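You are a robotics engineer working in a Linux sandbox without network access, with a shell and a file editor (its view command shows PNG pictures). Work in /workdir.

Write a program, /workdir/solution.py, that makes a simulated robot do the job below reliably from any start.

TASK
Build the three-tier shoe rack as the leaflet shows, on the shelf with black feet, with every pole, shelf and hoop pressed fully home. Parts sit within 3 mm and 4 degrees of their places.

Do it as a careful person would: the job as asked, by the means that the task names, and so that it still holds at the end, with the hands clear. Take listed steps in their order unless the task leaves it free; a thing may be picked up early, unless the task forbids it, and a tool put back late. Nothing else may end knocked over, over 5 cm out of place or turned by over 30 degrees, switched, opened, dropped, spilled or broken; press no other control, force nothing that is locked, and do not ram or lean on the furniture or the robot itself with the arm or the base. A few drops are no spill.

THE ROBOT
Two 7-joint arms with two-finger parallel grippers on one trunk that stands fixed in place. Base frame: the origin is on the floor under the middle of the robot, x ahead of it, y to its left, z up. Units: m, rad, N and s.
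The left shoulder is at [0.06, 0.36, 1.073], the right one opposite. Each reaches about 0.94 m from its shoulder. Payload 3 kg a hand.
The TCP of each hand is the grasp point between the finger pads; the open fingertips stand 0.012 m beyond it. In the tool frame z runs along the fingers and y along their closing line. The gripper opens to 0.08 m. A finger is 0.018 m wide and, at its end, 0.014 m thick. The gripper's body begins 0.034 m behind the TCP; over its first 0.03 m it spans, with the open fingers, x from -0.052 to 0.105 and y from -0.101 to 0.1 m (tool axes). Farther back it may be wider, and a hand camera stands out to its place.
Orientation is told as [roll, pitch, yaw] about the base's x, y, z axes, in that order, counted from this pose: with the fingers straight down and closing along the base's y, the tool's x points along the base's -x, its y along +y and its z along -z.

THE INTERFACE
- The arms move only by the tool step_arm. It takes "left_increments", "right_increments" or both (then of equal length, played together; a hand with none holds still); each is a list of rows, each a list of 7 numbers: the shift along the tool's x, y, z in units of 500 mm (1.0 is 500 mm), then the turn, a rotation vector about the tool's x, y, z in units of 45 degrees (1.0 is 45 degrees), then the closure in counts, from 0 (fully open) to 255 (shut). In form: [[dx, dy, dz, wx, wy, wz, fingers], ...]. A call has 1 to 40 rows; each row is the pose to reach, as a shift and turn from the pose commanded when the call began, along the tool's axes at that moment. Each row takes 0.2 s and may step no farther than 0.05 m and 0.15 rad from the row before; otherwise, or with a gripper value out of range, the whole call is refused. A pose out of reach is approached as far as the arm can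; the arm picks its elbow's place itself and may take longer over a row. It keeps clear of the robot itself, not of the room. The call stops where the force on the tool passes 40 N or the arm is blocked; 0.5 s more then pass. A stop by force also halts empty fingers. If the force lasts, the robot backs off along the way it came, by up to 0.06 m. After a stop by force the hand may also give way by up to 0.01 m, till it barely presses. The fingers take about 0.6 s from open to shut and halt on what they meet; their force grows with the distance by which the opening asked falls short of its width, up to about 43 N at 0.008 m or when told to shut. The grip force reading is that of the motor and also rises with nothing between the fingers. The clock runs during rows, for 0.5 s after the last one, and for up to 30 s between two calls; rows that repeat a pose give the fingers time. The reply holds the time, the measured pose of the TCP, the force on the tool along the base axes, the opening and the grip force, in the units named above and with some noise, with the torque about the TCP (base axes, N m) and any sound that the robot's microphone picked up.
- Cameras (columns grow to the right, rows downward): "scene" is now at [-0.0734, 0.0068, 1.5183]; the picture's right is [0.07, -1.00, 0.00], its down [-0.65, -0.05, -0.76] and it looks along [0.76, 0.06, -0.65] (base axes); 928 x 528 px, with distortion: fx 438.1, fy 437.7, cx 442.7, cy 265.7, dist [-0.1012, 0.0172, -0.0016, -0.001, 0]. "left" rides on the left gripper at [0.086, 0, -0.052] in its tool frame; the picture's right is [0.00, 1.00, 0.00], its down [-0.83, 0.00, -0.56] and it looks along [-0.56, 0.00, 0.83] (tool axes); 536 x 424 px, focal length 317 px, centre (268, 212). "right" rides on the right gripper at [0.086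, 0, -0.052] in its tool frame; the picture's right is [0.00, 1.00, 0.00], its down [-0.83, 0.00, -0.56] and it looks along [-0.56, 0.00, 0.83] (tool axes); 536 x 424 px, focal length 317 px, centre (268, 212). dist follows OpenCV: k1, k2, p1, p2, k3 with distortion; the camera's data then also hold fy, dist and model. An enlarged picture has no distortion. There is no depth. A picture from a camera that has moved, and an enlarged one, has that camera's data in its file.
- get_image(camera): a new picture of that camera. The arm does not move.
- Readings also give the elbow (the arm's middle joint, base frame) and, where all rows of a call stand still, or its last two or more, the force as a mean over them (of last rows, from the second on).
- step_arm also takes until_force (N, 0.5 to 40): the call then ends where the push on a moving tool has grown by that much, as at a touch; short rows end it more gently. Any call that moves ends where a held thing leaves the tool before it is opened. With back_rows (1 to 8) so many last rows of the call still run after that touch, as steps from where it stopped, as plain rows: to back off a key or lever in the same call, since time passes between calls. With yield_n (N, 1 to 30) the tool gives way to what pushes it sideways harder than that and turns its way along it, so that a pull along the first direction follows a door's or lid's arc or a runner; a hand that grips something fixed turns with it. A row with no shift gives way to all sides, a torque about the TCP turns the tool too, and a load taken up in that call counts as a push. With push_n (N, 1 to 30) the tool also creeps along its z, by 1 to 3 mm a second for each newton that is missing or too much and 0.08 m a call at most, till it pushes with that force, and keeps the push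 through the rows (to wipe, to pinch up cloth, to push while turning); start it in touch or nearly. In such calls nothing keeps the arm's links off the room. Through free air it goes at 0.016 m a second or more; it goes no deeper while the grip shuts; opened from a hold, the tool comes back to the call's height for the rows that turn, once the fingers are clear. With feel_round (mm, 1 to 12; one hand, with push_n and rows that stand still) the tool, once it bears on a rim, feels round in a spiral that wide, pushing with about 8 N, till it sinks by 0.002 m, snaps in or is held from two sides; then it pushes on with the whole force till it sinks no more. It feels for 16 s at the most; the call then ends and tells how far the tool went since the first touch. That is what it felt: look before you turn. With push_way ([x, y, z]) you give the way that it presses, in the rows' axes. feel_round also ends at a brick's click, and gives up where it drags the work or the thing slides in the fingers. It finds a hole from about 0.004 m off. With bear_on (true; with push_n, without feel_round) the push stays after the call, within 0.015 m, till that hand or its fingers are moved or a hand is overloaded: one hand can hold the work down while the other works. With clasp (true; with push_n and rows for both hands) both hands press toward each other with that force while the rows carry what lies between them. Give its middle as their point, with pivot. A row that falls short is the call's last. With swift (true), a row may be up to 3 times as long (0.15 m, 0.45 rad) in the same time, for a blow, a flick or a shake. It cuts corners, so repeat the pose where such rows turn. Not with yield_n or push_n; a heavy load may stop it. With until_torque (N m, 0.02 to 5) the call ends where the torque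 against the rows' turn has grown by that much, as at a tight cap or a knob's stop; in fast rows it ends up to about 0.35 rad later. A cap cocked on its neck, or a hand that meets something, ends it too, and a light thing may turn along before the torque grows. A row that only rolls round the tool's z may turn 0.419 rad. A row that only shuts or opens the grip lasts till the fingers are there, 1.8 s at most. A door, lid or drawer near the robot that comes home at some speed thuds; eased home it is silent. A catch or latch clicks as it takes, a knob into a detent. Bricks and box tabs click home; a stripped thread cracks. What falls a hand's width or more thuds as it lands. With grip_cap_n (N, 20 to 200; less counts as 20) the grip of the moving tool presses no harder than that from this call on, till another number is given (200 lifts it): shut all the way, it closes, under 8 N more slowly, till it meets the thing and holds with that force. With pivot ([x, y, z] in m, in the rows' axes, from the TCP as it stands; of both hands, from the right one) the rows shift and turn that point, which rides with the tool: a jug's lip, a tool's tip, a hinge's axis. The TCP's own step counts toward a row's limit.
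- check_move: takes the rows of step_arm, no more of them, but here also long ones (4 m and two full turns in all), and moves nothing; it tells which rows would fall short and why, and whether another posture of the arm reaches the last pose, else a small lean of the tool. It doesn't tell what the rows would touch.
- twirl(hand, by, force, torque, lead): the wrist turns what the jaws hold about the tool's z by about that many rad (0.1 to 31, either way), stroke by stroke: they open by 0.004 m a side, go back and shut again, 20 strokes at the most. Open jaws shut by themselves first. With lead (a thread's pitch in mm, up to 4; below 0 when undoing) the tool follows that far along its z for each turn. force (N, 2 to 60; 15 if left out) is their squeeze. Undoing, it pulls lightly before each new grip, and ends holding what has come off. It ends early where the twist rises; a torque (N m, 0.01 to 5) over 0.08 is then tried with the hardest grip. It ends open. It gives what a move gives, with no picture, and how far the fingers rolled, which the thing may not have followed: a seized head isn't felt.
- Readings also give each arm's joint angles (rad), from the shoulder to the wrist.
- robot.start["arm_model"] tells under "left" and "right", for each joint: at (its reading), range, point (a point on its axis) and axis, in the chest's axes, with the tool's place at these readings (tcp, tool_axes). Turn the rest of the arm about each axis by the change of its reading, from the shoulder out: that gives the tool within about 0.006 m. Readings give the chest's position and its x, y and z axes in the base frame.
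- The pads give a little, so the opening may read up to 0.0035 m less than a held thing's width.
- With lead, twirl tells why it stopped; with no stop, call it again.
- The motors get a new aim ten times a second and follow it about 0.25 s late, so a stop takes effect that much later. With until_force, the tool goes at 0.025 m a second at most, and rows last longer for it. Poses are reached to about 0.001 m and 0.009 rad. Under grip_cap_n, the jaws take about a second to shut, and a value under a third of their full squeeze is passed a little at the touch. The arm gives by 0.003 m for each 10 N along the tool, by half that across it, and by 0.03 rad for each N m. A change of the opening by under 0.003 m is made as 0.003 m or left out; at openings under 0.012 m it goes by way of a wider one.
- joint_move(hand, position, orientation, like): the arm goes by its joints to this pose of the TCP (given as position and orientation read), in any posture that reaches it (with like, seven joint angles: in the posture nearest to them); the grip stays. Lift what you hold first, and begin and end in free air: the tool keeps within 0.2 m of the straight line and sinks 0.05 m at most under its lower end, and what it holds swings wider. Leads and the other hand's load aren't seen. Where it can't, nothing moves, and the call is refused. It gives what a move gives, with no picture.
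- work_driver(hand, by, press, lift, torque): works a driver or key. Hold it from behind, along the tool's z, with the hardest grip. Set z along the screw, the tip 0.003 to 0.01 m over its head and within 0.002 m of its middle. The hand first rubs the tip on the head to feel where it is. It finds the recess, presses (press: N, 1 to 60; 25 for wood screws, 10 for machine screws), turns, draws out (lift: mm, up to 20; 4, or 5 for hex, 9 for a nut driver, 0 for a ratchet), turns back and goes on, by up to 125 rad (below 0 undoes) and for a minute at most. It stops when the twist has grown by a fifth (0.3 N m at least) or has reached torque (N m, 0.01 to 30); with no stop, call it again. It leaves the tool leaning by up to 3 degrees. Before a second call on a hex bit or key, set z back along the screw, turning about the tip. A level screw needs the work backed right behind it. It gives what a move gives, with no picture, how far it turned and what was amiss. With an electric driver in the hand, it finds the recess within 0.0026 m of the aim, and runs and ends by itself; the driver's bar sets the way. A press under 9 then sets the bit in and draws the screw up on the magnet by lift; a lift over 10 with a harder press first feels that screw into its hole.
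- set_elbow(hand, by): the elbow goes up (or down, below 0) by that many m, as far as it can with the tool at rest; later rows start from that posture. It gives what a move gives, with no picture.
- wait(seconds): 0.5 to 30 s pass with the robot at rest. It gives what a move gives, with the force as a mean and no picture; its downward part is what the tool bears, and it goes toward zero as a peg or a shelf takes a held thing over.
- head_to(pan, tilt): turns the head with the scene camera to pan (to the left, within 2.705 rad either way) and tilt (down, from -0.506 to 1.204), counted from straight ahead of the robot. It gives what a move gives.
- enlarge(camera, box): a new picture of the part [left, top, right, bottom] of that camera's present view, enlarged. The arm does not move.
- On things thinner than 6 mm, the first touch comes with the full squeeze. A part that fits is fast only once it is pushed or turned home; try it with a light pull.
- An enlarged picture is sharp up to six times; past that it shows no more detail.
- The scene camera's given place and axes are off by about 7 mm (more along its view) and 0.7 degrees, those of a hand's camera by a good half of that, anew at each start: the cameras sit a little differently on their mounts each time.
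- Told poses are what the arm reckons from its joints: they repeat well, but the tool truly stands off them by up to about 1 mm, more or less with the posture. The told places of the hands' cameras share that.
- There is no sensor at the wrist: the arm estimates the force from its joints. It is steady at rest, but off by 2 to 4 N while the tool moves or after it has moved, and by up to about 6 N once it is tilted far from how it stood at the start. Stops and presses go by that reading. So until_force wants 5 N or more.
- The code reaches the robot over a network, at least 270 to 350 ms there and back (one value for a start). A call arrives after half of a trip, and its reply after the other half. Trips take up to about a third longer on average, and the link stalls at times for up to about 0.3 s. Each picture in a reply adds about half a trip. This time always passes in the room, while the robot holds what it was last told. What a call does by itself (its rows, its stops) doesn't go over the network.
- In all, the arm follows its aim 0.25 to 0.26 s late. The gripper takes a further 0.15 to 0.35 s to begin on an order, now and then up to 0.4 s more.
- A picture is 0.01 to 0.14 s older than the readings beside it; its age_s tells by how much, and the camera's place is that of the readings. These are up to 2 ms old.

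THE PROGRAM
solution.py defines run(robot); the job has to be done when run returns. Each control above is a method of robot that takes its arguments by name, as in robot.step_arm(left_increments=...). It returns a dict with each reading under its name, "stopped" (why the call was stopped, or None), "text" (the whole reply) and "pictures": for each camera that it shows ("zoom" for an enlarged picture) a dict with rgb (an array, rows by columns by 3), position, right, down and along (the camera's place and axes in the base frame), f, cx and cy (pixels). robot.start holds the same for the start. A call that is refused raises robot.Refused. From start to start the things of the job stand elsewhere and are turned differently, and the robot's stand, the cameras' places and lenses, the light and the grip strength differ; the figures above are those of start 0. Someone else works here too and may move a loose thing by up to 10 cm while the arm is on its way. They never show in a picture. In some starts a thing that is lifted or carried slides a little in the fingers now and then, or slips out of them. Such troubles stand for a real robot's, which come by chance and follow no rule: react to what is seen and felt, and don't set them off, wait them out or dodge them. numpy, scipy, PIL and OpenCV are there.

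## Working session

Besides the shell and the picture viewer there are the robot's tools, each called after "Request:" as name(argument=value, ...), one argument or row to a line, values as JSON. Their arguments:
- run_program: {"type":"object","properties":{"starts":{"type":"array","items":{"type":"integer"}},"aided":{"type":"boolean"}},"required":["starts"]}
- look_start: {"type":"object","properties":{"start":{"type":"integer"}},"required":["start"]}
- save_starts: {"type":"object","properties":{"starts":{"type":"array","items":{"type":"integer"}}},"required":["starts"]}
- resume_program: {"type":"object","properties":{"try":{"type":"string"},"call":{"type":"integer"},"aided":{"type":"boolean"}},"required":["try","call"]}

Start 0 reads:
time_s: 0.0
left_position: [0.5864, 0.1962, 1.0574]
left_orientation: [0.0, -0.002, -0.002]
left_force: [0.0, 0.0, 0.0]
left_moment: [0.0, 0.0, 0.0]
left_finger_gap: 0.0801
left_grasp_force: 0.1
left_joint angles: [0.209, 0.023, 0.093, 2.077, -0.003, 1.04, 0.302]
left_elbow: [0.1459, 0.334, 1.3869]
right_position: [0.5303, -0.2795, 1.0859]
right_orientation: [0.0, 0.002, 0.0]
right_force: [0.0, 0.0, 0.0]
right_moment: [0.0, 0.0, 0.0]
right_finger_gap: 0.0801
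right_grasp_force: 0.0
right_joint angles: [0.087, -0.222, 0.079, 2.278, 0.019, 1.086, 0.154]
right_elbow: [0.07, -0.353, 1.3991]
chest position: [0.0, -0.0001, 1.073]
chest axes: [[1.0, 0.0, 0.0], [0.0, 1.0, 0.0], [0.0, 0.0, 1.0]]
head pan, tilt: [0.075, 0.705]
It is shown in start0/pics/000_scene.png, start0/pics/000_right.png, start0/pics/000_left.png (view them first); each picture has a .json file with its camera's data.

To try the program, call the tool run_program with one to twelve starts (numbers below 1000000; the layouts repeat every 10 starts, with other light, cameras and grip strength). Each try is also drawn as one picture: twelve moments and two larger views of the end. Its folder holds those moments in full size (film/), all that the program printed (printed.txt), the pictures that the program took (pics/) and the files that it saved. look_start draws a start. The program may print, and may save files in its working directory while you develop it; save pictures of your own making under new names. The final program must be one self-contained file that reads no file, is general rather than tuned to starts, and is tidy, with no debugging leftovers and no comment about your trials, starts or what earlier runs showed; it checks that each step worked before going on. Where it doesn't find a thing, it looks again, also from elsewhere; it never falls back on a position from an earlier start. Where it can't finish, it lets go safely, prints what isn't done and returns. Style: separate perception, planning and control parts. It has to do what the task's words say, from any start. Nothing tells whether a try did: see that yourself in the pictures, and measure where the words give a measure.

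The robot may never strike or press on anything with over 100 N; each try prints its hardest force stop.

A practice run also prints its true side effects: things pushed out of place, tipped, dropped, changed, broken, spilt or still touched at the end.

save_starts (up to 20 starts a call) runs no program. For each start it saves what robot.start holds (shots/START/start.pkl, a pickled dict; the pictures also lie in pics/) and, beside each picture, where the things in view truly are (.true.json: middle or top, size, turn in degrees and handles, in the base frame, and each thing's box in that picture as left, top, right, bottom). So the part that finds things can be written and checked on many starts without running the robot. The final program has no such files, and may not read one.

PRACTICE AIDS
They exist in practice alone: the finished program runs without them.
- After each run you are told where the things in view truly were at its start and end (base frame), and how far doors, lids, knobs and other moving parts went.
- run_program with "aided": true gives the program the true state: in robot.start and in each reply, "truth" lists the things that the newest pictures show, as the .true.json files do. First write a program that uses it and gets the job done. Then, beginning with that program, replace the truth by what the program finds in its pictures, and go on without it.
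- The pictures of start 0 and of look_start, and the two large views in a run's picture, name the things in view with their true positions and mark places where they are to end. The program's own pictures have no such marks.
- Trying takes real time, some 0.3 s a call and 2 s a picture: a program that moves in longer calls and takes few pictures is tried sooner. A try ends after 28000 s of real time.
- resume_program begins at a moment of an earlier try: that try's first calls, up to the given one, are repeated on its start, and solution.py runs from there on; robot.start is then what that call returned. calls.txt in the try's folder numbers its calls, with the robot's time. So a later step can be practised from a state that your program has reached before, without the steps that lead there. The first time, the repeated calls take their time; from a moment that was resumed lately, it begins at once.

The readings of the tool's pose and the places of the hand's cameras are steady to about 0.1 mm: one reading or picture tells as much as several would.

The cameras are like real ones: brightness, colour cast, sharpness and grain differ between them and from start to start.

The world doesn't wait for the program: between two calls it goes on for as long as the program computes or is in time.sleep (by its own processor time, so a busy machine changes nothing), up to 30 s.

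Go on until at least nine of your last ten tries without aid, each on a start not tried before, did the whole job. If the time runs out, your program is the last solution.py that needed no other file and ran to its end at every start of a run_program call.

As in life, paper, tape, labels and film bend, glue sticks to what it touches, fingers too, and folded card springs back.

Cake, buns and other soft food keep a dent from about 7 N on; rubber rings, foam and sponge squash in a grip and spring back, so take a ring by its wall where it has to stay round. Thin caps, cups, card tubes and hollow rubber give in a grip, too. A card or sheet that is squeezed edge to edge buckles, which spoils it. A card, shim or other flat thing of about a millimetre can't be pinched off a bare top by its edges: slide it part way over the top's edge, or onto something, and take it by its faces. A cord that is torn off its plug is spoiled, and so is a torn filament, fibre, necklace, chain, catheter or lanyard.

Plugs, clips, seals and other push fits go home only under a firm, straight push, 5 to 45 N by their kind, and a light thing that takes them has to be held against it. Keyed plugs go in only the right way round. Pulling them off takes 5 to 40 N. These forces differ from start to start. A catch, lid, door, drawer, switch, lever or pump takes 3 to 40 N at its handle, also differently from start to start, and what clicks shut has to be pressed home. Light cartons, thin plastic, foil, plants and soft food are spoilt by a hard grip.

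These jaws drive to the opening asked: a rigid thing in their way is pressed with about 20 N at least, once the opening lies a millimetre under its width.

```bash
cd /workdir; ls -laR . | head -50; for f in start0/pics/*.json; do echo $f; cat $f; echo; done; nproc; free -g; python3 -c "import sys, numpy, scipy, cv2, PIL; print(sys.version, numpy.__version__, scipy.__version__, cv2.__version__, PIL.__version__)"
```

```text
.:
total 16
drwxr-xr-x  4 agent agent 4096 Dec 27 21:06 .
drwxr-xr-x 22 root  root  4096 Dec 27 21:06 ..
drwxr-xr-x  2 agent agent 4096 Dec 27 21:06 pics
drwxr-xr-x  3 agent agent 4096 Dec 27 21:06 start0

./pics:
total 8
drwxr-xr-x 2 agent agent 4096 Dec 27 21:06 .
drwxr-xr-x 4 agent agent 4096 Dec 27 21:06 ..

./start0:
total 12
drwxr-xr-x 3 agent agent 4096 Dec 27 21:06 .
drwxr-xr-x 4 agent agent 4096 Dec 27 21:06 ..
drwxr-xr-x 2 agent agent 4096 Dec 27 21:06 pics

./start0/pics:
total 1328
drwxr-xr-x 2 agent agent   4096 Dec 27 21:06 .
drwxr-xr-x 3 agent agent   4096 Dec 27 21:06 ..
-rw-r--r-- 1 agent agent    193 Jan  1  1970 000_left.json
-rw-r--r-- 1 agent agent 345063 Jan  1  1970 000_left.png
-rw-r--r-- 1 agent agent    193 Jan  1  1970 000_right.json
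-rw-r--r-- 1 agent agent 297829 Jan  1  1970 000_right.png
-rw-r--r-- 1 agent agent    277 Jan  1  1970 000_scene.json
-rw-r--r-- 1 agent agent 688431 Jan  1  1970 000_scene.png
start0/pics/000_left.json
{"position": [0.5004, 0.197, 1.1088], "right": [0.002, 1.0, 0.0007], "down": [0.8261, -0.002, 0.5635], "along": [0.5635, -0.0004, -0.8261], "f": 316.6, "cx": 268.0, "cy": 212.0, "age_s": 0.029}
start0/pics/000_right.json
{"position": [0.4449, -0.2794, 1.1388], "right": [0.0, 1.0, 0.0002], "down": [0.8278, -0.0002, 0.5609], "along": [0.5609, 0.0001, -0.8278], "f": 316.6, "cx": 268.0, "cy": 212.0, "age_s": 0.031}
start0/pics/000_scene.json
{"position": [-0.0734, 0.0068, 1.5183], "right": [0.0747, -0.9972, 0.0], "down": [-0.6468, -0.0484, -0.7612], "along": [0.759, 0.0569, -0.6486], "f": 438.1, "cx": 442.7, "cy": 265.7, "fy": 437.7, "dist": [-0.1012, 0.0172, -0.0016, -0.001, 0], "model": "radial", "age_s": 0.022}
2
               total        used        free      shared  buff/cache   available
Mem:               3           0           3           0           0           3
Swap:              0           0           0
3.13.15 (main, Aug  5 2026, 12:25:43) [GCC 15.3.0] 2.3.5 1.16.1 4.12.0 12.3.0
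```

View /workdir/start0/pics/000_scene.png

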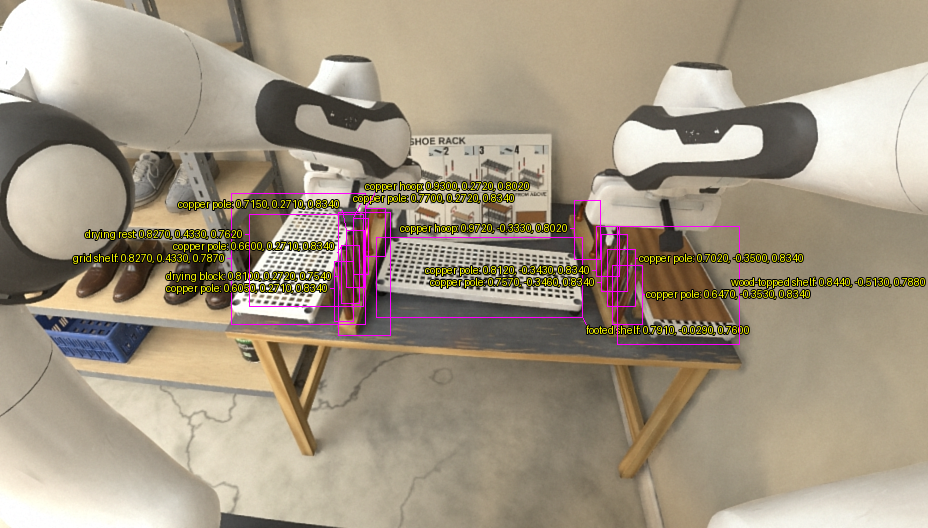

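View /workdir/start0/pics/000_right.png

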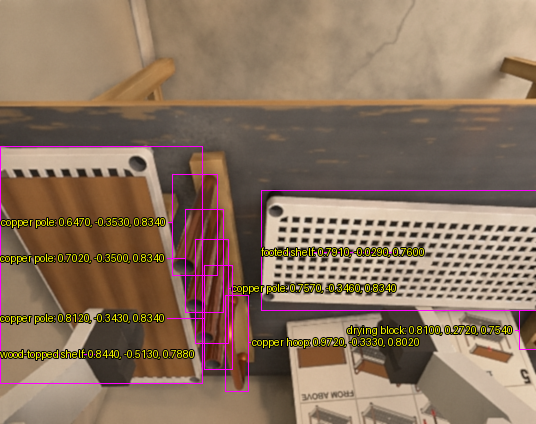

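View /workdir/start0/pics/000_left.png

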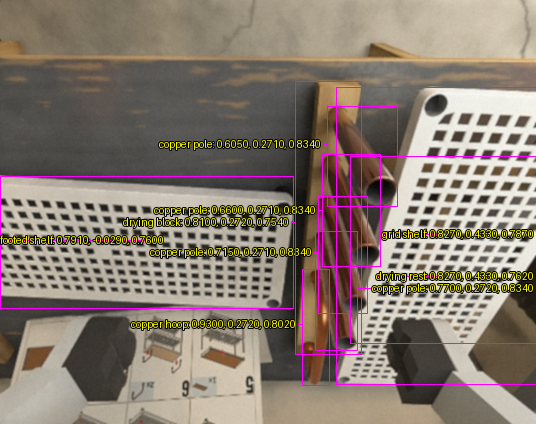

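Request:
save_starts(
  starts=[0,1,2,3,4,5,6,7,8,9,10,11,12,13,14,15,16,17,18,19],
)

```text
shots/0: start.pkl, pics/000_scene.true.json, pics/000_right.true.json, pics/000_left.true.json
shots/1: start.pkl, pics/000_scene.true.json, pics/000_right.true.json, pics/000_left.true.json
shots/2: start.pkl, pics/000_scene.true.json, pics/000_right.true.json, pics/000_left.true.json
shots/3: start.pkl, pics/000_scene.true.json, pics/000_right.true.json, pics/000_left.true.json
shots/4: start.pkl, pics/000_scene.true.json, pics/000_right.true.json, pics/000_left.true.json
shots/5: start.pkl, pics/000_scene.true.json, pics/000_right.true.json, pics/000_left.true.json
shots/6: start.pkl, pics/000_scene.true.json, pics/000_right.true.json, pics/000_left.true.json
shots/7: start.pkl, pics/000_scene.true.json, pics/000_right.true.json, pics/000_left.true.json
shots/8: start.pkl, pics/000_scene.true.json, pics/000_right.true.json, pics/000_left.true.json
shots/9: start.pkl, pics/000_scene.true.json, pics/000_right.true.json, pics/000_left.true.json
shots/10: start.pkl, pics/000_scene.true.json, pics/000_right.true.json, pics/000_left.true.json
shots/11: start.pkl, pics/000_scene.true.json, pics/000_right.true.json, pics/000_left.true.json
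shots/12: start.pkl, pics/000_scene.true.json, pics/000_right.true.json, pics/000_left.true.json
shots/13: start.pkl, pics/000_scene.true.json, pics/000_right.true.json, pics/000_left.true.json
shots/14: start.pkl, pics/000_scene.true.json, pics/000_right.true.json, pics/000_left.true.json
shots/15: start.pkl, pics/000_scene.true.json, pics/000_right.true.json, pics/000_left.true.json
shots/16: start.pkl, pics/000_scene.true.json, pics/000_right.true.json, pics/000_left.true.json
shots/17: start.pkl, pics/000_scene.true.json, pics/000_right.true.json, pics/000_left.true.json
shots/18: start.pkl, pics/000_scene.true.json, pics/000_right.true.json, pics/000_left.true.json
shots/19: start.pkl, pics/000_scene.true.json, pics/000_right.true.json, pics/000_left.true.json
```

Request:
look_start(
  start=1,
)

```text
time_s: 0.0
left_position: [0.5659, 0.173, 1.0303]
left_orientation: [0.0, 0.0, 0.0]
left_force: [0.0, 0.0, 0.0]
left_moment: [0.0, 0.0, 0.0]
left_finger_gap: 0.08
left_grasp_force: 0.0
left_joint angles: [0.262, 0.017, 0.093, 2.157, -0.002, 0.965, 0.354]
left_elbow: [0.1429, 0.3299, 1.388]
right_position: [0.47, -0.2394, 1.0365]
right_orientation: [0.0, 0.0, -0.002]
right_force: [0.0, 0.0, 0.0]
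right_moment: [0.0, 0.0, 0.0]
right_finger_gap: 0.08
right_grasp_force: 0.0
right_joint angles: [0.141, -0.325, 0.141, 2.51, 0.056, 0.953, 0.243]
right_elbow: [0.035, -0.352, 1.3989]
chest position: [0.0001, -0.0001, 1.073]
chest axes: [[1.0, -0.0004, 0.0], [0.0004, 1.0, 0.0], [0.0, 0.0, 1.0]]
head pan, tilt: [-0.089, 0.714]
pictures: runs/002_start1/pics/000_scene.png, runs/002_start1/pics/000_right.png, runs/002_start1/pics/000_left.png
```

```bash
cd /workdir; ls -R shots/0 runs; cat shots/0/pics/000_scene.true.json; echo; python3 -c "
import pickle
d=pickle.load(open('shots/0/start.pkl','rb'))
for k,v in d.items():
    if k=='pictures':
        for c,p in v.items(): print(c,{a:(b.shape if a=='rgb' else b) for a,b in p.items()})
    else: print(k,':',v)
"
```

```text
runs:
002_start1

runs/002_start1:
pics

runs/002_start1/pics:
000_left.json
000_left.png
000_right.json
000_right.png
000_scene.json
000_scene.png

shots/0:
pics
start.pkl

shots/0/pics:
000_left.json
000_left.png
000_left.true.json
000_right.json
000_right.png
000_right.true.json
000_scene.json
000_scene.png
000_scene.true.json
{"time_s": 0.0, "things": [{"name": "footed shelf", "centre": [0.791, -0.029, 0.76], "size": [0.508, 0.203, 0.039], "yaw": -93.0, "tilt": 0, "foot_top_z": [0.74, 0.779], "box": [376, 237, 582, 317]}, {"name": "grid shelf", "centre": [0.827, 0.433, 0.787], "size": [0.505, 0.2, 0.036], "yaw": -2.0, "tilt": 0, "foot_top_z": [0.769, 0.805], "box": [231, 193, 365, 324]}, {"name": "wood-topped shelf", "centre": [0.844, -0.513, 0.788], "size": [0.505, 0.2, 0.039], "yaw": 0.0, "tilt": 0, "foot_top_z": [0.769, 0.808], "box": [617, 226, 739, 344]}, {"name": "copper pole", "centre": [0.605, 0.271, 0.834], "size": [0.023, 0.022, 0.188], "yaw": -90.0, "tilt": 0, "foot_top_z": [0.74, 0.928],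 "box": [334, 261, 353, 321]}, {"name": "copper pole", "centre": [0.66, 0.271, 0.834], "size": [0.023, 0.022, 0.188], "yaw": -90.0, "tilt": 0, "foot_top_z": [0.74, 0.928], "box": [341, 245, 359, 303]}, {"name": "copper pole", "centre": [0.715, 0.271, 0.834], "size": [0.023, 0.022, 0.188], "yaw": -90.0, "tilt": 0, "foot_top_z": [0.74, 0.928], "box": [346, 230, 364, 287]}, {"name": "copper pole", "centre": [0.77, 0.272, 0.834], "size": [0.023, 0.022, 0.188], "yaw": -90.0, "tilt": 0, "foot_top_z": [0.74, 0.928], "box": [353, 218, 368, 274]}, {"name": "copper pole", "centre": [0.647, -0.353, 0.834], "size": [0.023, 0.022, 0.188], "yaw": -87.0, "tilt": 0, "foot_top_z": [0.74, 0.928], "box": [612, 265, 642, 324]}, {"name": "copper pole", "centre": [0.702, -0.35, 0.834], "size": [0.023, 0.022, 0.188], "yaw": -87.0, "tilt": 0, "foot_top_z": [0.74, 0.928], "box": [607, 249, 635, 306]}, {"name": "copper pole", "centre": [0.757, -0.346, 0.834], "size": [0.023, 0.022, 0.188], "yaw": -87.0, "tilt": 0, "foot_top_z": [0.74, 0.928], "box": [601, 234, 627, 291]}, {"name": "copper pole", "centre": [0.812, -0.343, 0.834], "size": [0.023, 0.022, 0.188], "yaw": -87.0, "tilt": 0, "foot_top_z": [0.74, 0.928], "box": [596, 226, 619, 276]}, {"name": "copper hoop", "centre": [0.93, 0.272, 0.802], "size": [0.023, 0.2, 0.101], "yaw": -90.0, "tilt": 0, "foot_top_z": [0.752, 0.853], "box": [365, 208, 385, 256]}, {"name": "copper hoop", "centre": [0.972, -0.333, 0.802], "size": [0.023, 0.2, 0.101], "yaw": -87.0, "tilt": 0, "foot_top_z": [0.752, 0.853], "box": [574, 200, 600, 259]}, {"name": "drying block", "centre": [0.81, 0.272, 0.754], "size": [0.042, 0.47, 0.028], "yaw": -90.0, "tilt": 0, "foot_top_z": [0.74, 0.768], "box": [338, 212, 390, 335]}, {"name": "drying rest", "centre": [0.827, 0.433, 0.762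], "size": [0.208, 0.322, 0.045], "yaw": -92.0, "tilt": 0, "foot_top_z": [0.74, 0.785], "box": [249, 214, 363, 306]}]}
stopped : None
text : time_s: 0.0
left_position: [0.5864, 0.1962, 1.0574]
left_orientation: [0.0, -0.002, -0.002]
left_force: [0.0, 0.0, 0.0]
left_moment: [0.0, 0.0, 0.0]
left_finger_gap: 0.0801
left_grasp_force: 0.1
left_joint angles: [0.209, 0.023, 0.093, 2.077, -0.003, 1.04, 0.302]
left_elbow: [0.1459, 0.334, 1.3869]
right_position: [0.5303, -0.2795, 1.0859]
right_orientation: [0.0, 0.002, 0.0]
right_force: [0.0, 0.0, 0.0]
right_moment: [0.0, 0.0, 0.0]
right_finger_gap: 0.0801
right_grasp_force: 0.0
right_joint angles: [0.087, -0.222, 0.079, 2.278, 0.019, 1.086, 0.154]
right_elbow: [0.07, -0.353, 1.3991]
chest position: [0.0, -0.0001, 1.073]
chest axes: [[1.0, 0.0, 0.0], [0.0, 1.0, 0.0], [0.0, 0.0, 1.0]]
head pan, tilt: [0.075, 0.705]
time_s : 0.0
left_position : [0.5864, 0.1962, 1.0574]
left_orientation : [0.0, -0.002, -0.002]
left_force : [0.0, 0.0, 0.0]
left_moment : [0.0, 0.0, 0.0]
left_finger_gap : 0.0801
left_grasp_force : 0.1
left_joint angles : [0.209, 0.023, 0.093, 2.077, -0.003, 1.04, 0.302]
left_elbow : [0.1459, 0.334, 1.3869]
right_position : [0.5303, -0.2795, 1.0859]
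right_orientation : [0.0, 0.002, 0.0]
right_force : [0.0, 0.0, 0.0]
right_moment : [0.0, 0.0, 0.0]
right_finger_gap : 0.0801
right_grasp_force : 0.0
right_joint angles : [0.087, -0.222, 0.079, 2.278, 0.019, 1.086, 0.154]
right_elbow : [0.07, -0.353, 1.3991]
chest position : [0.0, -0.0001, 1.073]
chest axes : [[1.0, 0.0, 0.0], [0.0, 1.0, 0.0], [0.0, 0.0, 1.0]]
head pan, tilt : [0.075, 0.705]
scene {'position': array([-0.0734,  0.0068,  1.5183]), 'right': array([ 0.0747, -0.9972,  0.    ]), 'down': array([-0.6468, -0.0484, -0.7612]), 'along': array([ 0.759 ,  0.0569, -0.6486]), 'f': 438.1, 'cx': 442.7, 'cy': 265.7, 'fy': 437.7, 'dist': array([-0.1012,  0.0172, -0.0016, -0.001 ,  0.    ]), 'model': 'radial', 'age_s': 0.022, 'rgb': (528, 928, 3)}
right {'position': array([ 0.4449, -0.2794,  1.1388]), 'right': array([0.e+00, 1.e+00, 2.e-04]), 'down': array([ 8.278e-01, -2.000e-04,  5.609e-01]), 'along': array([ 5.609e-01,  1.000e-04, -8.278e-01]), 'f': 316.6, 'cx': 268.0, 'cy': 212.0, 'age_s': 0.031, 'rgb': (424, 536, 3)}
left {'position': array([0.5004, 0.197 , 1.1088]), 'right': array([2.e-03, 1.e+00, 7.e-04]), 'down': array([ 0.8261, -0.002 ,  0.5635]), 'along': array([ 5.635e-01, -4.000e-04, -8.261e-01]), 'f': 316.6, 'cx': 268.0, 'cy': 212.0, 'age_s': 0.029, 'rgb': (424, 536, 3)}
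arm_model : {'left': {'at': [0.20944, 0.02339, 0.09285, 2.07694, -0.00384, 1.03934, 0.30247], 'range': [[-2.86234, 2.86234], [-1.72788, 1.72788], [-2.86234, 2.86234], [0.10472, 3.03687], [-2.86234, 2.86234], [-0.57596, 3.12414], [-3.64774, 2.07694]], 'point': [[0.06, 0.36, 0.0], [0.06, 0.36, 0.0], [0.0672, 0.3585, 0.3159], [0.1459, 0.3339, 0.314], [0.5021, 0.2226, 0.1913], [0.5021, 0.2226, 0.1913], [0.5863, 0.1963, 0.0845]], 'axis': [[0.0, 0.0, -1.0], [0.2079, 0.9781, 0.0], [-0.0228, 0.0048, -0.9997], [0.2977, 0.9547, -0.0022], [-0.8237, 0.258, 0.505], [0.2995, 0.9541, 0.0011], [-0.0023, -0.0005, 1.0]], 'slides': [False, False, False, False, False, False, False], 'tcp': [0.5865, 0.1963, -0.0155], 'tool_axes': [[-1.0, 0.0017, -0.0023], [0.0017, 1.0, 0.0005], [0.0023, 0.0005, -1.0]]}, 'right': {'at': [0.08762, -0.22096, 0.07767, 2.27748, 0.01937, 1.08542, 0.15411], 'range': [[-2.86234, 2.86234], [-1.72788, 1.72788], [-2.86234, 2.86234], [0.10472, 3.03687], [-2.86234, 2.86234], [-0.57596, 3.12414], [-3.64774, 2.07694]], 'point': [[0.06, -0.36, 0.0], [0.06, -0.36, 0.0], [-0.009, -0.3661, 0.3083], [0.0704, -0.3527, 0.3263], [0.4437, -0.293, 0.2198], [0.4437, -0.293, 0.2198], [0.5305, -0.2795, 0.1127]], 'axis': [[0.0, 0.0, 1.0], [-0.0874, 0.9962, 0.0], [-0.2183, -0.0192, 0.9757], [-0.1626, 0.9865, -0.017], [0.8735, 0.1359, -0.4674], [-0.1537, 0.9881, 0.0001], [-0.0011, -0.0001, -1.0]], 'slides': [False, False, False, False, False, False, False], 'tcp': [0.5304, -0.2795, 0.0127], 'tool_axes': [[-1.0, -0.0002, 0.0011], [-0.0002, 1.0, -0.0001], [-0.0011, -0.0001, -1.0]]}}
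```

View /workdir/runs/002_start1/pics/000_scene.png

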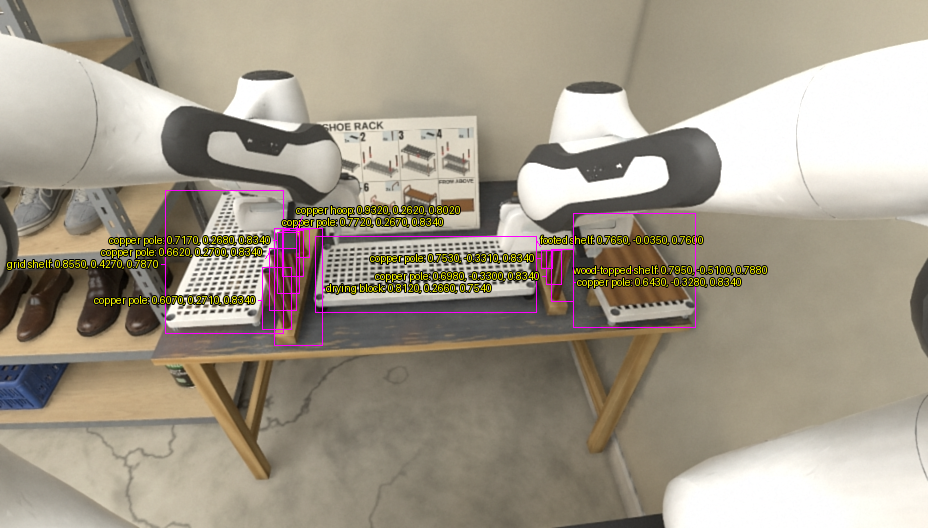

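```bash
cd /workdir; python3 -c "
import json,pickle
for s in range(20):
    th={}
    for c in ['scene','left','right']:
        for t in json.load(open(f'shots/{s}/pics/000_{c}.true.json'))['things']:
            th[(t['name'],tuple(t['centre']))]=t
    d=pickle.load(open(f'shots/{s}/start.pkl','rb'))
    print('---',s,d['left_position'],d['right_position'],d['head pan, tilt'],d['chest position'], d['pictures']['scene']['f'], d['pictures']['left']['f'])
    if s>11: continue
    for k in sorted(th):
        t=th[k]; print('  ',t['name'],t['centre'],t['size'],t['yaw'],t['foot_top_z'])
"
python3 -c "
from PIL import Image
W=Image.new('RGB',(928*2,528*3))
for i,s in enumerate([2,3,4,5,6,7]):
    W.paste(Image.open(f'shots/{s}/pics/000_scene.png'),((i%2)*928,(i//2)*528))
W.save('pics/m1.png')
"
```

```text
--- 0 [0.5864, 0.1962, 1.0574] [0.5303, -0.2795, 1.0859] [0.075, 0.705] [0.0, -0.0001, 1.073] 438.1 316.6
   copper hoop [0.93, 0.272, 0.802] [0.023, 0.2, 0.101] -90.0 [0.752, 0.853]
   copper hoop [0.972, -0.333, 0.802] [0.023, 0.2, 0.101] -87.0 [0.752, 0.853]
   copper pole [0.605, 0.271, 0.834] [0.023, 0.022, 0.188] -90.0 [0.74, 0.928]
   copper pole [0.647, -0.353, 0.834] [0.023, 0.022, 0.188] -87.0 [0.74, 0.928]
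   copper pole [0.66, 0.271, 0.834] [0.023, 0.022, 0.188] -90.0 [0.74, 0.928]
   copper pole [0.702, -0.35, 0.834] [0.023, 0.022, 0.188] -87.0 [0.74, 0.928]
   copper pole [0.715, 0.271, 0.834] [0.023, 0.022, 0.188] -90.0 [0.74, 0.928]
   copper pole [0.757, -0.346, 0.834] [0.023, 0.022, 0.188] -87.0 [0.74, 0.928]
   copper pole [0.77, 0.272, 0.834] [0.023, 0.022, 0.188] -90.0 [0.74, 0.928]
   copper pole [0.812, -0.343, 0.834] [0.023, 0.022, 0.188] -87.0 [0.74, 0.928]
   drying block [0.81, 0.272, 0.754] [0.042, 0.47, 0.028] -90.0 [0.74, 0.768]
   drying rest [0.827, 0.433, 0.762] [0.208, 0.322, 0.045] -92.0 [0.74, 0.785]
   footed shelf [0.791, -0.029, 0.76] [0.508, 0.203, 0.039] -93.0 [0.74, 0.779]
   grid shelf [0.827, 0.433, 0.787] [0.505, 0.2, 0.036] -2.0 [0.769, 0.805]
   wood-topped shelf [0.844, -0.513, 0.788] [0.505, 0.2, 0.039] 0.0 [0.769, 0.808]
--- 1 [0.5659, 0.173, 1.0303] [0.47, -0.2394, 1.0365] [-0.089, 0.714] [0.0001, -0.0001, 1.073] 467.3 316.6
   copper hoop [0.932, 0.262, 0.802] [0.023, 0.2, 0.101] -91.0 [0.752, 0.853]
   copper hoop [0.968, -0.337, 0.802] [0.023, 0.2, 0.101] -92.0 [0.752, 0.853]
   copper pole [0.607, 0.271, 0.834] [0.023, 0.022, 0.188] -91.0 [0.74, 0.928]
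   copper pole [0.643, -0.328, 0.834] [0.023, 0.022, 0.188] -92.0 [0.74, 0.928]
   copper pole [0.662, 0.27, 0.834] [0.023, 0.022, 0.188] -91.0 [0.74, 0.928]
   copper pole [0.698, -0.33, 0.834] [0.023, 0.022, 0.188] -92.0 [0.74, 0.928]
   copper pole [0.717, 0.268, 0.834] [0.023, 0.022, 0.188] -91.0 [0.74, 0.928]
   copper pole [0.753, -0.331, 0.834] [0.023, 0.022, 0.188] -92.0 [0.74, 0.928]
   copper pole [0.772, 0.267, 0.834] [0.023, 0.022, 0.188] -91.0 [0.74, 0.928]
   copper pole [0.808, -0.333, 0.834] [0.023, 0.022, 0.188] -92.0 [0.74, 0.928]
   drying block [0.812, 0.266, 0.754] [0.042, 0.47, 0.028] -91.0 [0.74, 0.768]
   footed shelf [0.765, -0.035, 0.76] [0.508, 0.203, 0.039] -90.0 [0.74, 0.779]
   grid shelf [0.855, 0.427, 0.787] [0.505, 0.2, 0.036] 0.0 [0.769, 0.805]
   wood-topped shelf [0.795, -0.51, 0.788] [0.505, 0.2, 0.039] 2.0 [0.769, 0.808]
--- 2 [0.3815, 0.63, 1.006] [0.4992, -0.2927, 1.1016] [-0.098, 0.719] [-0.0, 0.0, 1.0729] 436.5 316.6
   copper hoop [0.953, 0.264, 0.802] [0.023, 0.2, 0.101] -89.0 [0.752, 0.853]
   copper hoop [0.955, -0.34, 0.802] [0.023, 0.2, 0.101] -90.0 [0.752, 0.853]
   copper pole [0.628, 0.261, 0.834] [0.023, 0.022, 0.188] -89.0 [0.74, 0.928]
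   copper pole [0.63, -0.34, 0.834] [0.023, 0.022, 0.188] -90.0 [0.74, 0.928]
   copper pole [0.683, 0.261, 0.834] [0.023, 0.022, 0.188] -89.0 [0.74, 0.928]
   copper pole [0.685, -0.34, 0.834] [0.023, 0.022, 0.188] -90.0 [0.74, 0.928]
   copper pole [0.738, 0.262, 0.834] [0.023, 0.022, 0.188] -89.0 [0.74, 0.928]
   copper pole [0.74, -0.34, 0.834] [0.023, 0.022, 0.188] -90.0 [0.74, 0.928]
   copper pole [0.793, 0.263, 0.834] [0.023, 0.022, 0.188] -89.0 [0.74, 0.928]
   copper pole [0.795, -0.34, 0.834] [0.023, 0.022, 0.188] -90.0 [0.74, 0.928]
   footed shelf [0.75, -0.043, 0.76] [0.508, 0.203, 0.039] -90.0 [0.74, 0.779]
   grid shelf [0.866, 0.423, 0.787] [0.505, 0.2, 0.036] 1.0 [0.769, 0.805]
   wood-topped shelf [0.808, -0.489, 0.788] [0.505, 0.2, 0.039] -3.0 [0.769, 0.808]
--- 3 [0.5188, 0.1585, 1.0787] [0.5275, -0.2704, 1.0706] [-0.026, 0.73] [-0.0001, -0.0, 1.0731] 495.6 316.6
   copper hoop [0.929, 0.263, 0.802] [0.023, 0.2, 0.101] -90.0 [0.752, 0.853]
   copper hoop [0.953, -0.329, 0.802] [0.023, 0.2, 0.101] -90.0 [0.752, 0.853]
   copper pole [0.604, 0.265, 0.834] [0.023, 0.022, 0.188] -90.0 [0.74, 0.928]
   copper pole [0.628, -0.328, 0.834] [0.023, 0.022, 0.188] -90.0 [0.74, 0.928]
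   copper pole [0.659, 0.264, 0.834] [0.023, 0.022, 0.188] -90.0 [0.74, 0.928]
   copper pole [0.683, -0.329, 0.834] [0.023, 0.022, 0.188] -90.0 [0.74, 0.928]
   copper pole [0.714, 0.264, 0.834] [0.023, 0.022, 0.188] -90.0 [0.74, 0.928]
   copper pole [0.738, -0.329, 0.834] [0.023, 0.022, 0.188] -90.0 [0.74, 0.928]
   copper pole [0.769, 0.264, 0.834] [0.023, 0.022, 0.188] -90.0 [0.74, 0.928]
   copper pole [0.793, -0.329, 0.834] [0.023, 0.022, 0.188] -90.0 [0.74, 0.928]
   drying block [0.833, -0.329, 0.754] [0.042, 0.47, 0.028] -90.0 [0.74, 0.768]
   footed shelf [0.762, -0.034, 0.76] [0.508, 0.203, 0.039] -92.0 [0.74, 0.779]
   grid shelf [0.819, 0.417, 0.787] [0.505, 0.2, 0.036] 4.0 [0.769, 0.805]
   wood-topped shelf [0.841, -0.494, 0.788] [0.505, 0.2, 0.039] 1.0 [0.769, 0.808]
--- 4 [0.5581, 0.2444, 1.0958] [0.6015, -0.2569, 1.0386] [0.086, 0.735] [-0.0001, 0.0002, 1.0729] 434.7 316.6
   copper hoop [0.955, -0.34, 0.802] [0.023, 0.2, 0.101] -90.0 [0.752, 0.853]
   copper hoop [0.955, 0.27, 0.802] [0.023, 0.2, 0.101] -90.0 [0.752, 0.853]
   copper pole [0.63, -0.34, 0.834] [0.023, 0.022, 0.188] -90.0 [0.74, 0.928]
   copper pole [0.63, 0.27, 0.834] [0.023, 0.022, 0.188] -90.0 [0.74, 0.928]
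   copper pole [0.685, -0.34, 0.834] [0.023, 0.022, 0.188] -90.0 [0.74, 0.928]
   copper pole [0.685, 0.27, 0.834] [0.023, 0.022, 0.188] -90.0 [0.74, 0.928]
   copper pole [0.74, -0.34, 0.834] [0.023, 0.022, 0.188] -90.0 [0.74, 0.928]
   copper pole [0.74, 0.27, 0.834] [0.023, 0.022, 0.188] -90.0 [0.74, 0.928]
   copper pole [0.795, -0.34, 0.834] [0.023, 0.022, 0.188] -90.0 [0.74, 0.928]
   copper pole [0.795, 0.27, 0.834] [0.023, 0.022, 0.188] -90.0 [0.74, 0.928]
   drying block [0.835, -0.34, 0.754] [0.042, 0.47, 0.028] -90.0 [0.74, 0.768]
   drying block [0.835, 0.27, 0.754] [0.042, 0.47, 0.028] -90.0 [0.74, 0.768]
   drying rest [0.85, -0.492, 0.762] [0.208, 0.322, 0.045] -90.0 [0.74, 0.785]
   footed shelf [0.765, -0.035, 0.76] [0.508, 0.203, 0.039] -90.0 [0.74, 0.779]
   grid shelf [0.85, 0.422, 0.787] [0.505, 0.2, 0.036] 0.0 [0.769, 0.805]
   wood-topped shelf [0.85, -0.492, 0.788] [0.505, 0.2, 0.039] 0.0 [0.769, 0.808]
--- 5 [0.3803, 0.6316, 1.0044] [0.5624, -0.3404, 1.0067] [0.103, 0.721] [-0.0002, 0.0001, 1.073] 479.1 316.6
   copper hoop [0.955, -0.34, 0.802] [0.023, 0.2, 0.101] -90.0 [0.752, 0.853]
   copper hoop [0.955, 0.27, 0.802] [0.023, 0.2, 0.101] -90.0 [0.752, 0.853]
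   copper pole [0.63, -0.34, 0.834] [0.023, 0.022, 0.188] -90.0 [0.74, 0.928]
   copper pole [0.63, 0.27, 0.834] [0.023, 0.022, 0.188] -90.0 [0.74, 0.928]
   copper pole [0.685, -0.34, 0.834] [0.023, 0.022, 0.188] -90.0 [0.74, 0.928]
   copper pole [0.685, 0.27, 0.834] [0.023, 0.022, 0.188] -90.0 [0.74, 0.928]
   copper pole [0.74, -0.34, 0.834] [0.023, 0.022, 0.188] -90.0 [0.74, 0.928]
   copper pole [0.74, 0.27, 0.834] [0.023, 0.022, 0.188] -90.0 [0.74, 0.928]
   copper pole [0.795, -0.34, 0.834] [0.023, 0.022, 0.188] -90.0 [0.74, 0.928]
   copper pole [0.795, 0.27, 0.834] [0.023, 0.022, 0.188] -90.0 [0.74, 0.928]
   drying block [0.835, -0.34, 0.754] [0.042, 0.47, 0.028] -90.0 [0.74, 0.768]
   drying rest [0.85, -0.492, 0.762] [0.208, 0.322, 0.045] -90.0 [0.74, 0.785]
   footed shelf [0.765, -0.035, 0.76] [0.508, 0.203, 0.039] -90.0 [0.74, 0.779]
   grid shelf [0.85, 0.422, 0.787] [0.505, 0.2, 0.036] 0.0 [0.769, 0.805]
   wood-topped shelf [0.85, -0.492, 0.788] [0.505, 0.2, 0.039] 0.0 [0.769, 0.808]
--- 6 [0.5288, 0.2536, 1.0544] [0.64, -0.2748, 1.0301] [0.072, 0.724] [0.0002, 0.0002, 1.073] 468.5 316.6
   copper hoop [0.955, -0.34, 0.802] [0.023, 0.2, 0.101] -90.0 [0.752, 0.853]
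   copper hoop [0.955, 0.27, 0.802] [0.023, 0.2, 0.101] -90.0 [0.752, 0.853]
   copper pole [0.63, -0.34, 0.834] [0.023, 0.022, 0.188] -90.0 [0.74, 0.928]
   copper pole [0.63, 0.27, 0.834] [0.023, 0.022, 0.188] -90.0 [0.74, 0.928]
   copper pole [0.685, -0.34, 0.834] [0.023, 0.022, 0.188] -90.0 [0.74, 0.928]
   copper pole [0.685, 0.27, 0.834] [0.023, 0.022, 0.188] -90.0 [0.74, 0.928]
   copper pole [0.74, -0.34, 0.834] [0.023, 0.022, 0.188] -90.0 [0.74, 0.928]
   copper pole [0.74, 0.27, 0.834] [0.023, 0.022, 0.188] -90.0 [0.74, 0.928]
   copper pole [0.795, -0.34, 0.834] [0.023, 0.022, 0.188] -90.0 [0.74, 0.928]
   copper pole [0.795, 0.27, 0.834] [0.023, 0.022, 0.188] -90.0 [0.74, 0.928]
   drying block [0.835, -0.34, 0.754] [0.042, 0.47, 0.028] -90.0 [0.74, 0.768]
   drying block [0.835, 0.27, 0.754] [0.042, 0.47, 0.028] -90.0 [0.74, 0.768]
   drying rest [0.85, -0.492, 0.762] [0.208, 0.322, 0.045] -90.0 [0.74, 0.785]
   footed shelf [0.765, -0.035, 0.76] [0.508, 0.203, 0.039] -90.0 [0.74, 0.779]
   grid shelf [0.85, 0.422, 0.787] [0.505, 0.2, 0.036] 0.0 [0.769, 0.805]
   wood-topped shelf [0.85, -0.492, 0.788] [0.505, 0.2, 0.039] 0.0 [0.769, 0.808]
--- 7 [0.5004, 0.1756, 1.1027] [0.6314, -0.265, 1.0343] [0.01, 0.703] [-0.0001, 0.0001, 1.0732] 464.6 316.6
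   copper hoop [0.955, -0.34, 0.802] [0.023, 0.2, 0.101] -90.0 [0.752, 0.853]
   copper hoop [0.955, 0.27, 0.802] [0.023, 0.2, 0.101] -90.0 [0.752, 0.853]
   copper pole [0.63, -0.34, 0.834] [0.023, 0.022, 0.188] -90.0 [0.74, 0.928]
   copper pole [0.63, 0.27, 0.834] [0.023, 0.022, 0.188] -90.0 [0.74, 0.928]
   copper pole [0.685, -0.34, 0.834] [0.023, 0.022, 0.188] -90.0 [0.74, 0.928]
   copper pole [0.685, 0.27, 0.834] [0.023, 0.022, 0.188] -90.0 [0.74, 0.928]
   copper pole [0.74, -0.34, 0.834] [0.023, 0.022, 0.188] -90.0 [0.74, 0.928]
   copper pole [0.74, 0.27, 0.834] [0.023, 0.022, 0.188] -90.0 [0.74, 0.928]
   copper pole [0.795, -0.34, 0.834] [0.023, 0.022, 0.188] -90.0 [0.74, 0.928]
   copper pole [0.795, 0.27, 0.834] [0.023, 0.022, 0.188] -90.0 [0.74, 0.928]
   drying block [0.835, -0.34, 0.754] [0.042, 0.47, 0.028] -90.0 [0.74, 0.768]
   drying rest [0.85, -0.492, 0.762] [0.208, 0.322, 0.045] -90.0 [0.74, 0.785]
   footed shelf [0.765, -0.035, 0.76] [0.508, 0.203, 0.039] -90.0 [0.74, 0.779]
   grid shelf [0.85, 0.422, 0.787] [0.505, 0.2, 0.036] 0.0 [0.769, 0.805]
   wood-topped shelf [0.85, -0.492, 0.788] [0.505, 0.2, 0.039] 0.0 [0.769, 0.808]
--- 8 [0.6441, 0.1689, 1.0552] [0.5873, -0.3064, 1.1012] [0.131, 0.747] [-0.0001, -0.0, 1.073] 475.0 316.6
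   copper hoop [0.955, -0.34, 0.802] [0.023, 0.2, 0.101] -90.0 [0.752, 0.853]
   copper hoop [0.955, 0.27, 0.802] [0.023, 0.2, 0.101] -90.0 [0.752, 0.853]
   copper pole [0.63, -0.34, 0.834] [0.023, 0.022, 0.188] -90.0 [0.74, 0.928]
   copper pole [0.63, 0.27, 0.834] [0.023, 0.022, 0.188] -90.0 [0.74, 0.928]
   copper pole [0.685, -0.34, 0.834] [0.023, 0.022, 0.188] -90.0 [0.74, 0.928]
   copper pole [0.685, 0.27, 0.834] [0.023, 0.022, 0.188] -90.0 [0.74, 0.928]
   copper pole [0.74, -0.34, 0.834] [0.023, 0.022, 0.188] -90.0 [0.74, 0.928]
   copper pole [0.74, 0.27, 0.834] [0.023, 0.022, 0.188] -90.0 [0.74, 0.928]
   copper pole [0.795, -0.34, 0.834] [0.023, 0.022, 0.188] -90.0 [0.74, 0.928]
   copper pole [0.795, 0.27, 0.834] [0.023, 0.022, 0.188] -90.0 [0.74, 0.928]
   drying block [0.835, -0.34, 0.754] [0.042, 0.47, 0.028] -90.0 [0.74, 0.768]
   drying block [0.835, 0.27, 0.754] [0.042, 0.47, 0.028] -90.0 [0.74, 0.768]
   drying rest [0.85, 0.422, 0.762] [0.208, 0.322, 0.045] -90.0 [0.74, 0.785]
   footed shelf [0.765, -0.035, 0.76] [0.508, 0.203, 0.039] -90.0 [0.74, 0.779]
   grid shelf [0.85, 0.422, 0.787] [0.505, 0.2, 0.036] 0.0 [0.769, 0.805]
   wood-topped shelf [0.85, -0.492, 0.788] [0.505, 0.2, 0.039] 0.0 [0.769, 0.808]
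--- 9 [0.584, 0.1902, 1.074] [0.5716, -0.2284, 1.0791] [0.112, 0.742] [0.0, -0.0001, 1.0729] 404.7 316.6
   copper hoop [0.955, -0.34, 0.802] [0.023, 0.2, 0.101] -90.0 [0.752, 0.853]
   copper hoop [0.955, 0.27, 0.802] [0.023, 0.2, 0.101] -90.0 [0.752, 0.853]
   copper pole [0.63, -0.34, 0.834] [0.023, 0.022, 0.188] -90.0 [0.74, 0.928]
   copper pole [0.63, 0.27, 0.834] [0.023, 0.022, 0.188] -90.0 [0.74, 0.928]
   copper pole [0.685, -0.34, 0.834] [0.023, 0.022, 0.188] -90.0 [0.74, 0.928]
   copper pole [0.685, 0.27, 0.834] [0.023, 0.022, 0.188] -90.0 [0.74, 0.928]
   copper pole [0.74, -0.34, 0.834] [0.023, 0.022, 0.188] -90.0 [0.74, 0.928]
   copper pole [0.74, 0.27, 0.834] [0.023, 0.022, 0.188] -90.0 [0.74, 0.928]
   copper pole [0.795, -0.34, 0.834] [0.023, 0.022, 0.188] -90.0 [0.74, 0.928]
   copper pole [0.795, 0.27, 0.834] [0.023, 0.022, 0.188] -90.0 [0.74, 0.928]
   drying block [0.835, -0.34, 0.754] [0.042, 0.47, 0.028] -90.0 [0.74, 0.768]
   drying block [0.835, 0.27, 0.754] [0.042, 0.47, 0.028] -90.0 [0.74, 0.768]
   footed shelf [0.765, -0.035, 0.76] [0.508, 0.203, 0.039] -90.0 [0.74, 0.779]
   grid shelf [0.85, 0.422, 0.787] [0.505, 0.2, 0.036] 0.0 [0.769, 0.805]
   wood-topped shelf [0.85, -0.492, 0.788] [0.505, 0.2, 0.039] 0.0 [0.769, 0.808]
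--- 10 [0.6525, 0.2092, 1.0473] [0.5449, -0.3108, 1.0197] [0.01, 0.716] [0.0001, 0.0, 1.0728] 446.6 316.6
   copper hoop [0.93, 0.272, 0.802] [0.023, 0.2, 0.101] -90.0 [0.752, 0.853]
   copper hoop [0.972, -0.333, 0.802] [0.023, 0.2, 0.101] -87.0 [0.752, 0.853]
   copper pole [0.605, 0.271, 0.834] [0.023, 0.022, 0.188] -90.0 [0.74, 0.928]
   copper pole [0.647, -0.353, 0.834] [0.023, 0.022, 0.188] -87.0 [0.74, 0.928]
   copper pole [0.66, 0.271, 0.834] [0.023, 0.022, 0.188] -90.0 [0.74, 0.928]
   copper pole [0.702, -0.35, 0.834] [0.023, 0.022, 0.188] -87.0 [0.74, 0.928]
   copper pole [0.715, 0.271, 0.834] [0.023, 0.022, 0.188] -90.0 [0.74, 0.928]
   copper pole [0.757, -0.346, 0.834] [0.023, 0.022, 0.188] -87.0 [0.74, 0.928]
   copper pole [0.77, 0.272, 0.834] [0.023, 0.022, 0.188] -90.0 [0.74, 0.928]
   copper pole [0.812, -0.343, 0.834] [0.023, 0.022, 0.188] -87.0 [0.74, 0.928]
   drying block [0.81, 0.272, 0.754] [0.042, 0.47, 0.028] -90.0 [0.74, 0.768]
   drying block [0.852, -0.34, 0.754] [0.042, 0.47, 0.028] -87.0 [0.74, 0.768]
   drying rest [0.827, 0.433, 0.762] [0.208, 0.322, 0.045] -92.0 [0.74, 0.785]
   footed shelf [0.791, -0.029, 0.76] [0.508, 0.203, 0.039] -93.0 [0.74, 0.779]
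   grid shelf [0.827, 0.433, 0.787] [0.505, 0.2, 0.036] -2.0 [0.769, 0.805]
   wood-topped shelf [0.844, -0.513, 0.788] [0.505, 0.2, 0.039] 0.0 [0.769, 0.808]
--- 11 [0.5185, 0.1826, 1.0995] [0.5925, -0.2579, 1.0255] [-0.082, 0.717] [-0.0, 0.0, 1.0729] 495.3 316.6
   copper hoop [0.932, 0.262, 0.802] [0.023, 0.2, 0.101] -91.0 [0.752, 0.853]
   copper hoop [0.968, -0.337, 0.802] [0.023, 0.2, 0.101] -92.0 [0.752, 0.853]
   copper pole [0.607, 0.271, 0.834] [0.023, 0.022, 0.188] -91.0 [0.74, 0.928]
   copper pole [0.643, -0.328, 0.834] [0.023, 0.022, 0.188] -92.0 [0.74, 0.928]
   copper pole [0.662, 0.27, 0.834] [0.023, 0.022, 0.188] -91.0 [0.74, 0.928]
   copper pole [0.698, -0.33, 0.834] [0.023, 0.022, 0.188] -92.0 [0.74, 0.928]
   copper pole [0.717, 0.268, 0.834] [0.023, 0.022, 0.188] -91.0 [0.74, 0.928]
   copper pole [0.753, -0.331, 0.834] [0.023, 0.022, 0.188] -92.0 [0.74, 0.928]
   copper pole [0.772, 0.267, 0.834] [0.023, 0.022, 0.188] -91.0 [0.74, 0.928]
   copper pole [0.808, -0.333, 0.834] [0.023, 0.022, 0.188] -92.0 [0.74, 0.928]
   drying block [0.848, -0.334, 0.754] [0.042, 0.47, 0.028] -92.0 [0.74, 0.768]
   drying rest [0.795, -0.51, 0.762] [0.208, 0.322, 0.045] -88.0 [0.74, 0.785]
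   footed shelf [0.765, -0.035, 0.76] [0.508, 0.203, 0.039] -90.0 [0.74, 0.779]
   grid shelf [0.855, 0.427, 0.787] [0.505, 0.2, 0.036] 0.0 [0.769, 0.805]
   wood-topped shelf [0.795, -0.51, 0.788] [0.505, 0.2, 0.039] 2.0 [0.769, 0.808]
--- 12 [0.6529, 0.2103, 1.1003] [0.594, -0.3346, 1.0042] [-0.084, 0.716] [-0.0001, -0.0, 1.073] 415.5 316.6
--- 13 [0.5415, 0.1999, 1.0673] [0.5919, -0.2638, 1.0854] [0.007, 0.731] [-0.0, -0.0001, 1.073] 495.3 316.6
--- 14 [0.3802, 0.6319, 1.0422] [0.4734, -0.2219, 1.0373] [0.098, 0.731] [-0.0, 0.0001, 1.073] 406.9 316.6
--- 15 [0.5178, 0.2066, 1.0948] [0.586, -0.3519, 1.0533] [0.112, 0.719] [0.0001, -0.0002, 1.0731] 507.9 316.6
--- 16 [0.3799, 0.6325, 1.0191] [0.5409, -0.2551, 1.0532] [0.073, 0.707] [-0.0, -0.0003, 1.0728] 445.0 316.6
--- 17 [0.5531, 0.239, 1.0774] [0.4822, -0.2373, 1.033] [0.075, 0.71] [-0.0001, 0.0, 1.0729] 482.3 316.6
--- 18 [0.6343, 0.2451, 1.0172] [0.5955, -0.2226, 1.0961] [0.077, 0.723] [-0.0001, 0.0, 1.0732] 449.4 316.6
--- 19 [0.51, 0.1783, 1.0929] [0.6094, -0.3254, 1.0896] [-0.007, 0.747] [-0.0001, 0.0001, 1.0731] 408.6 316.6
```

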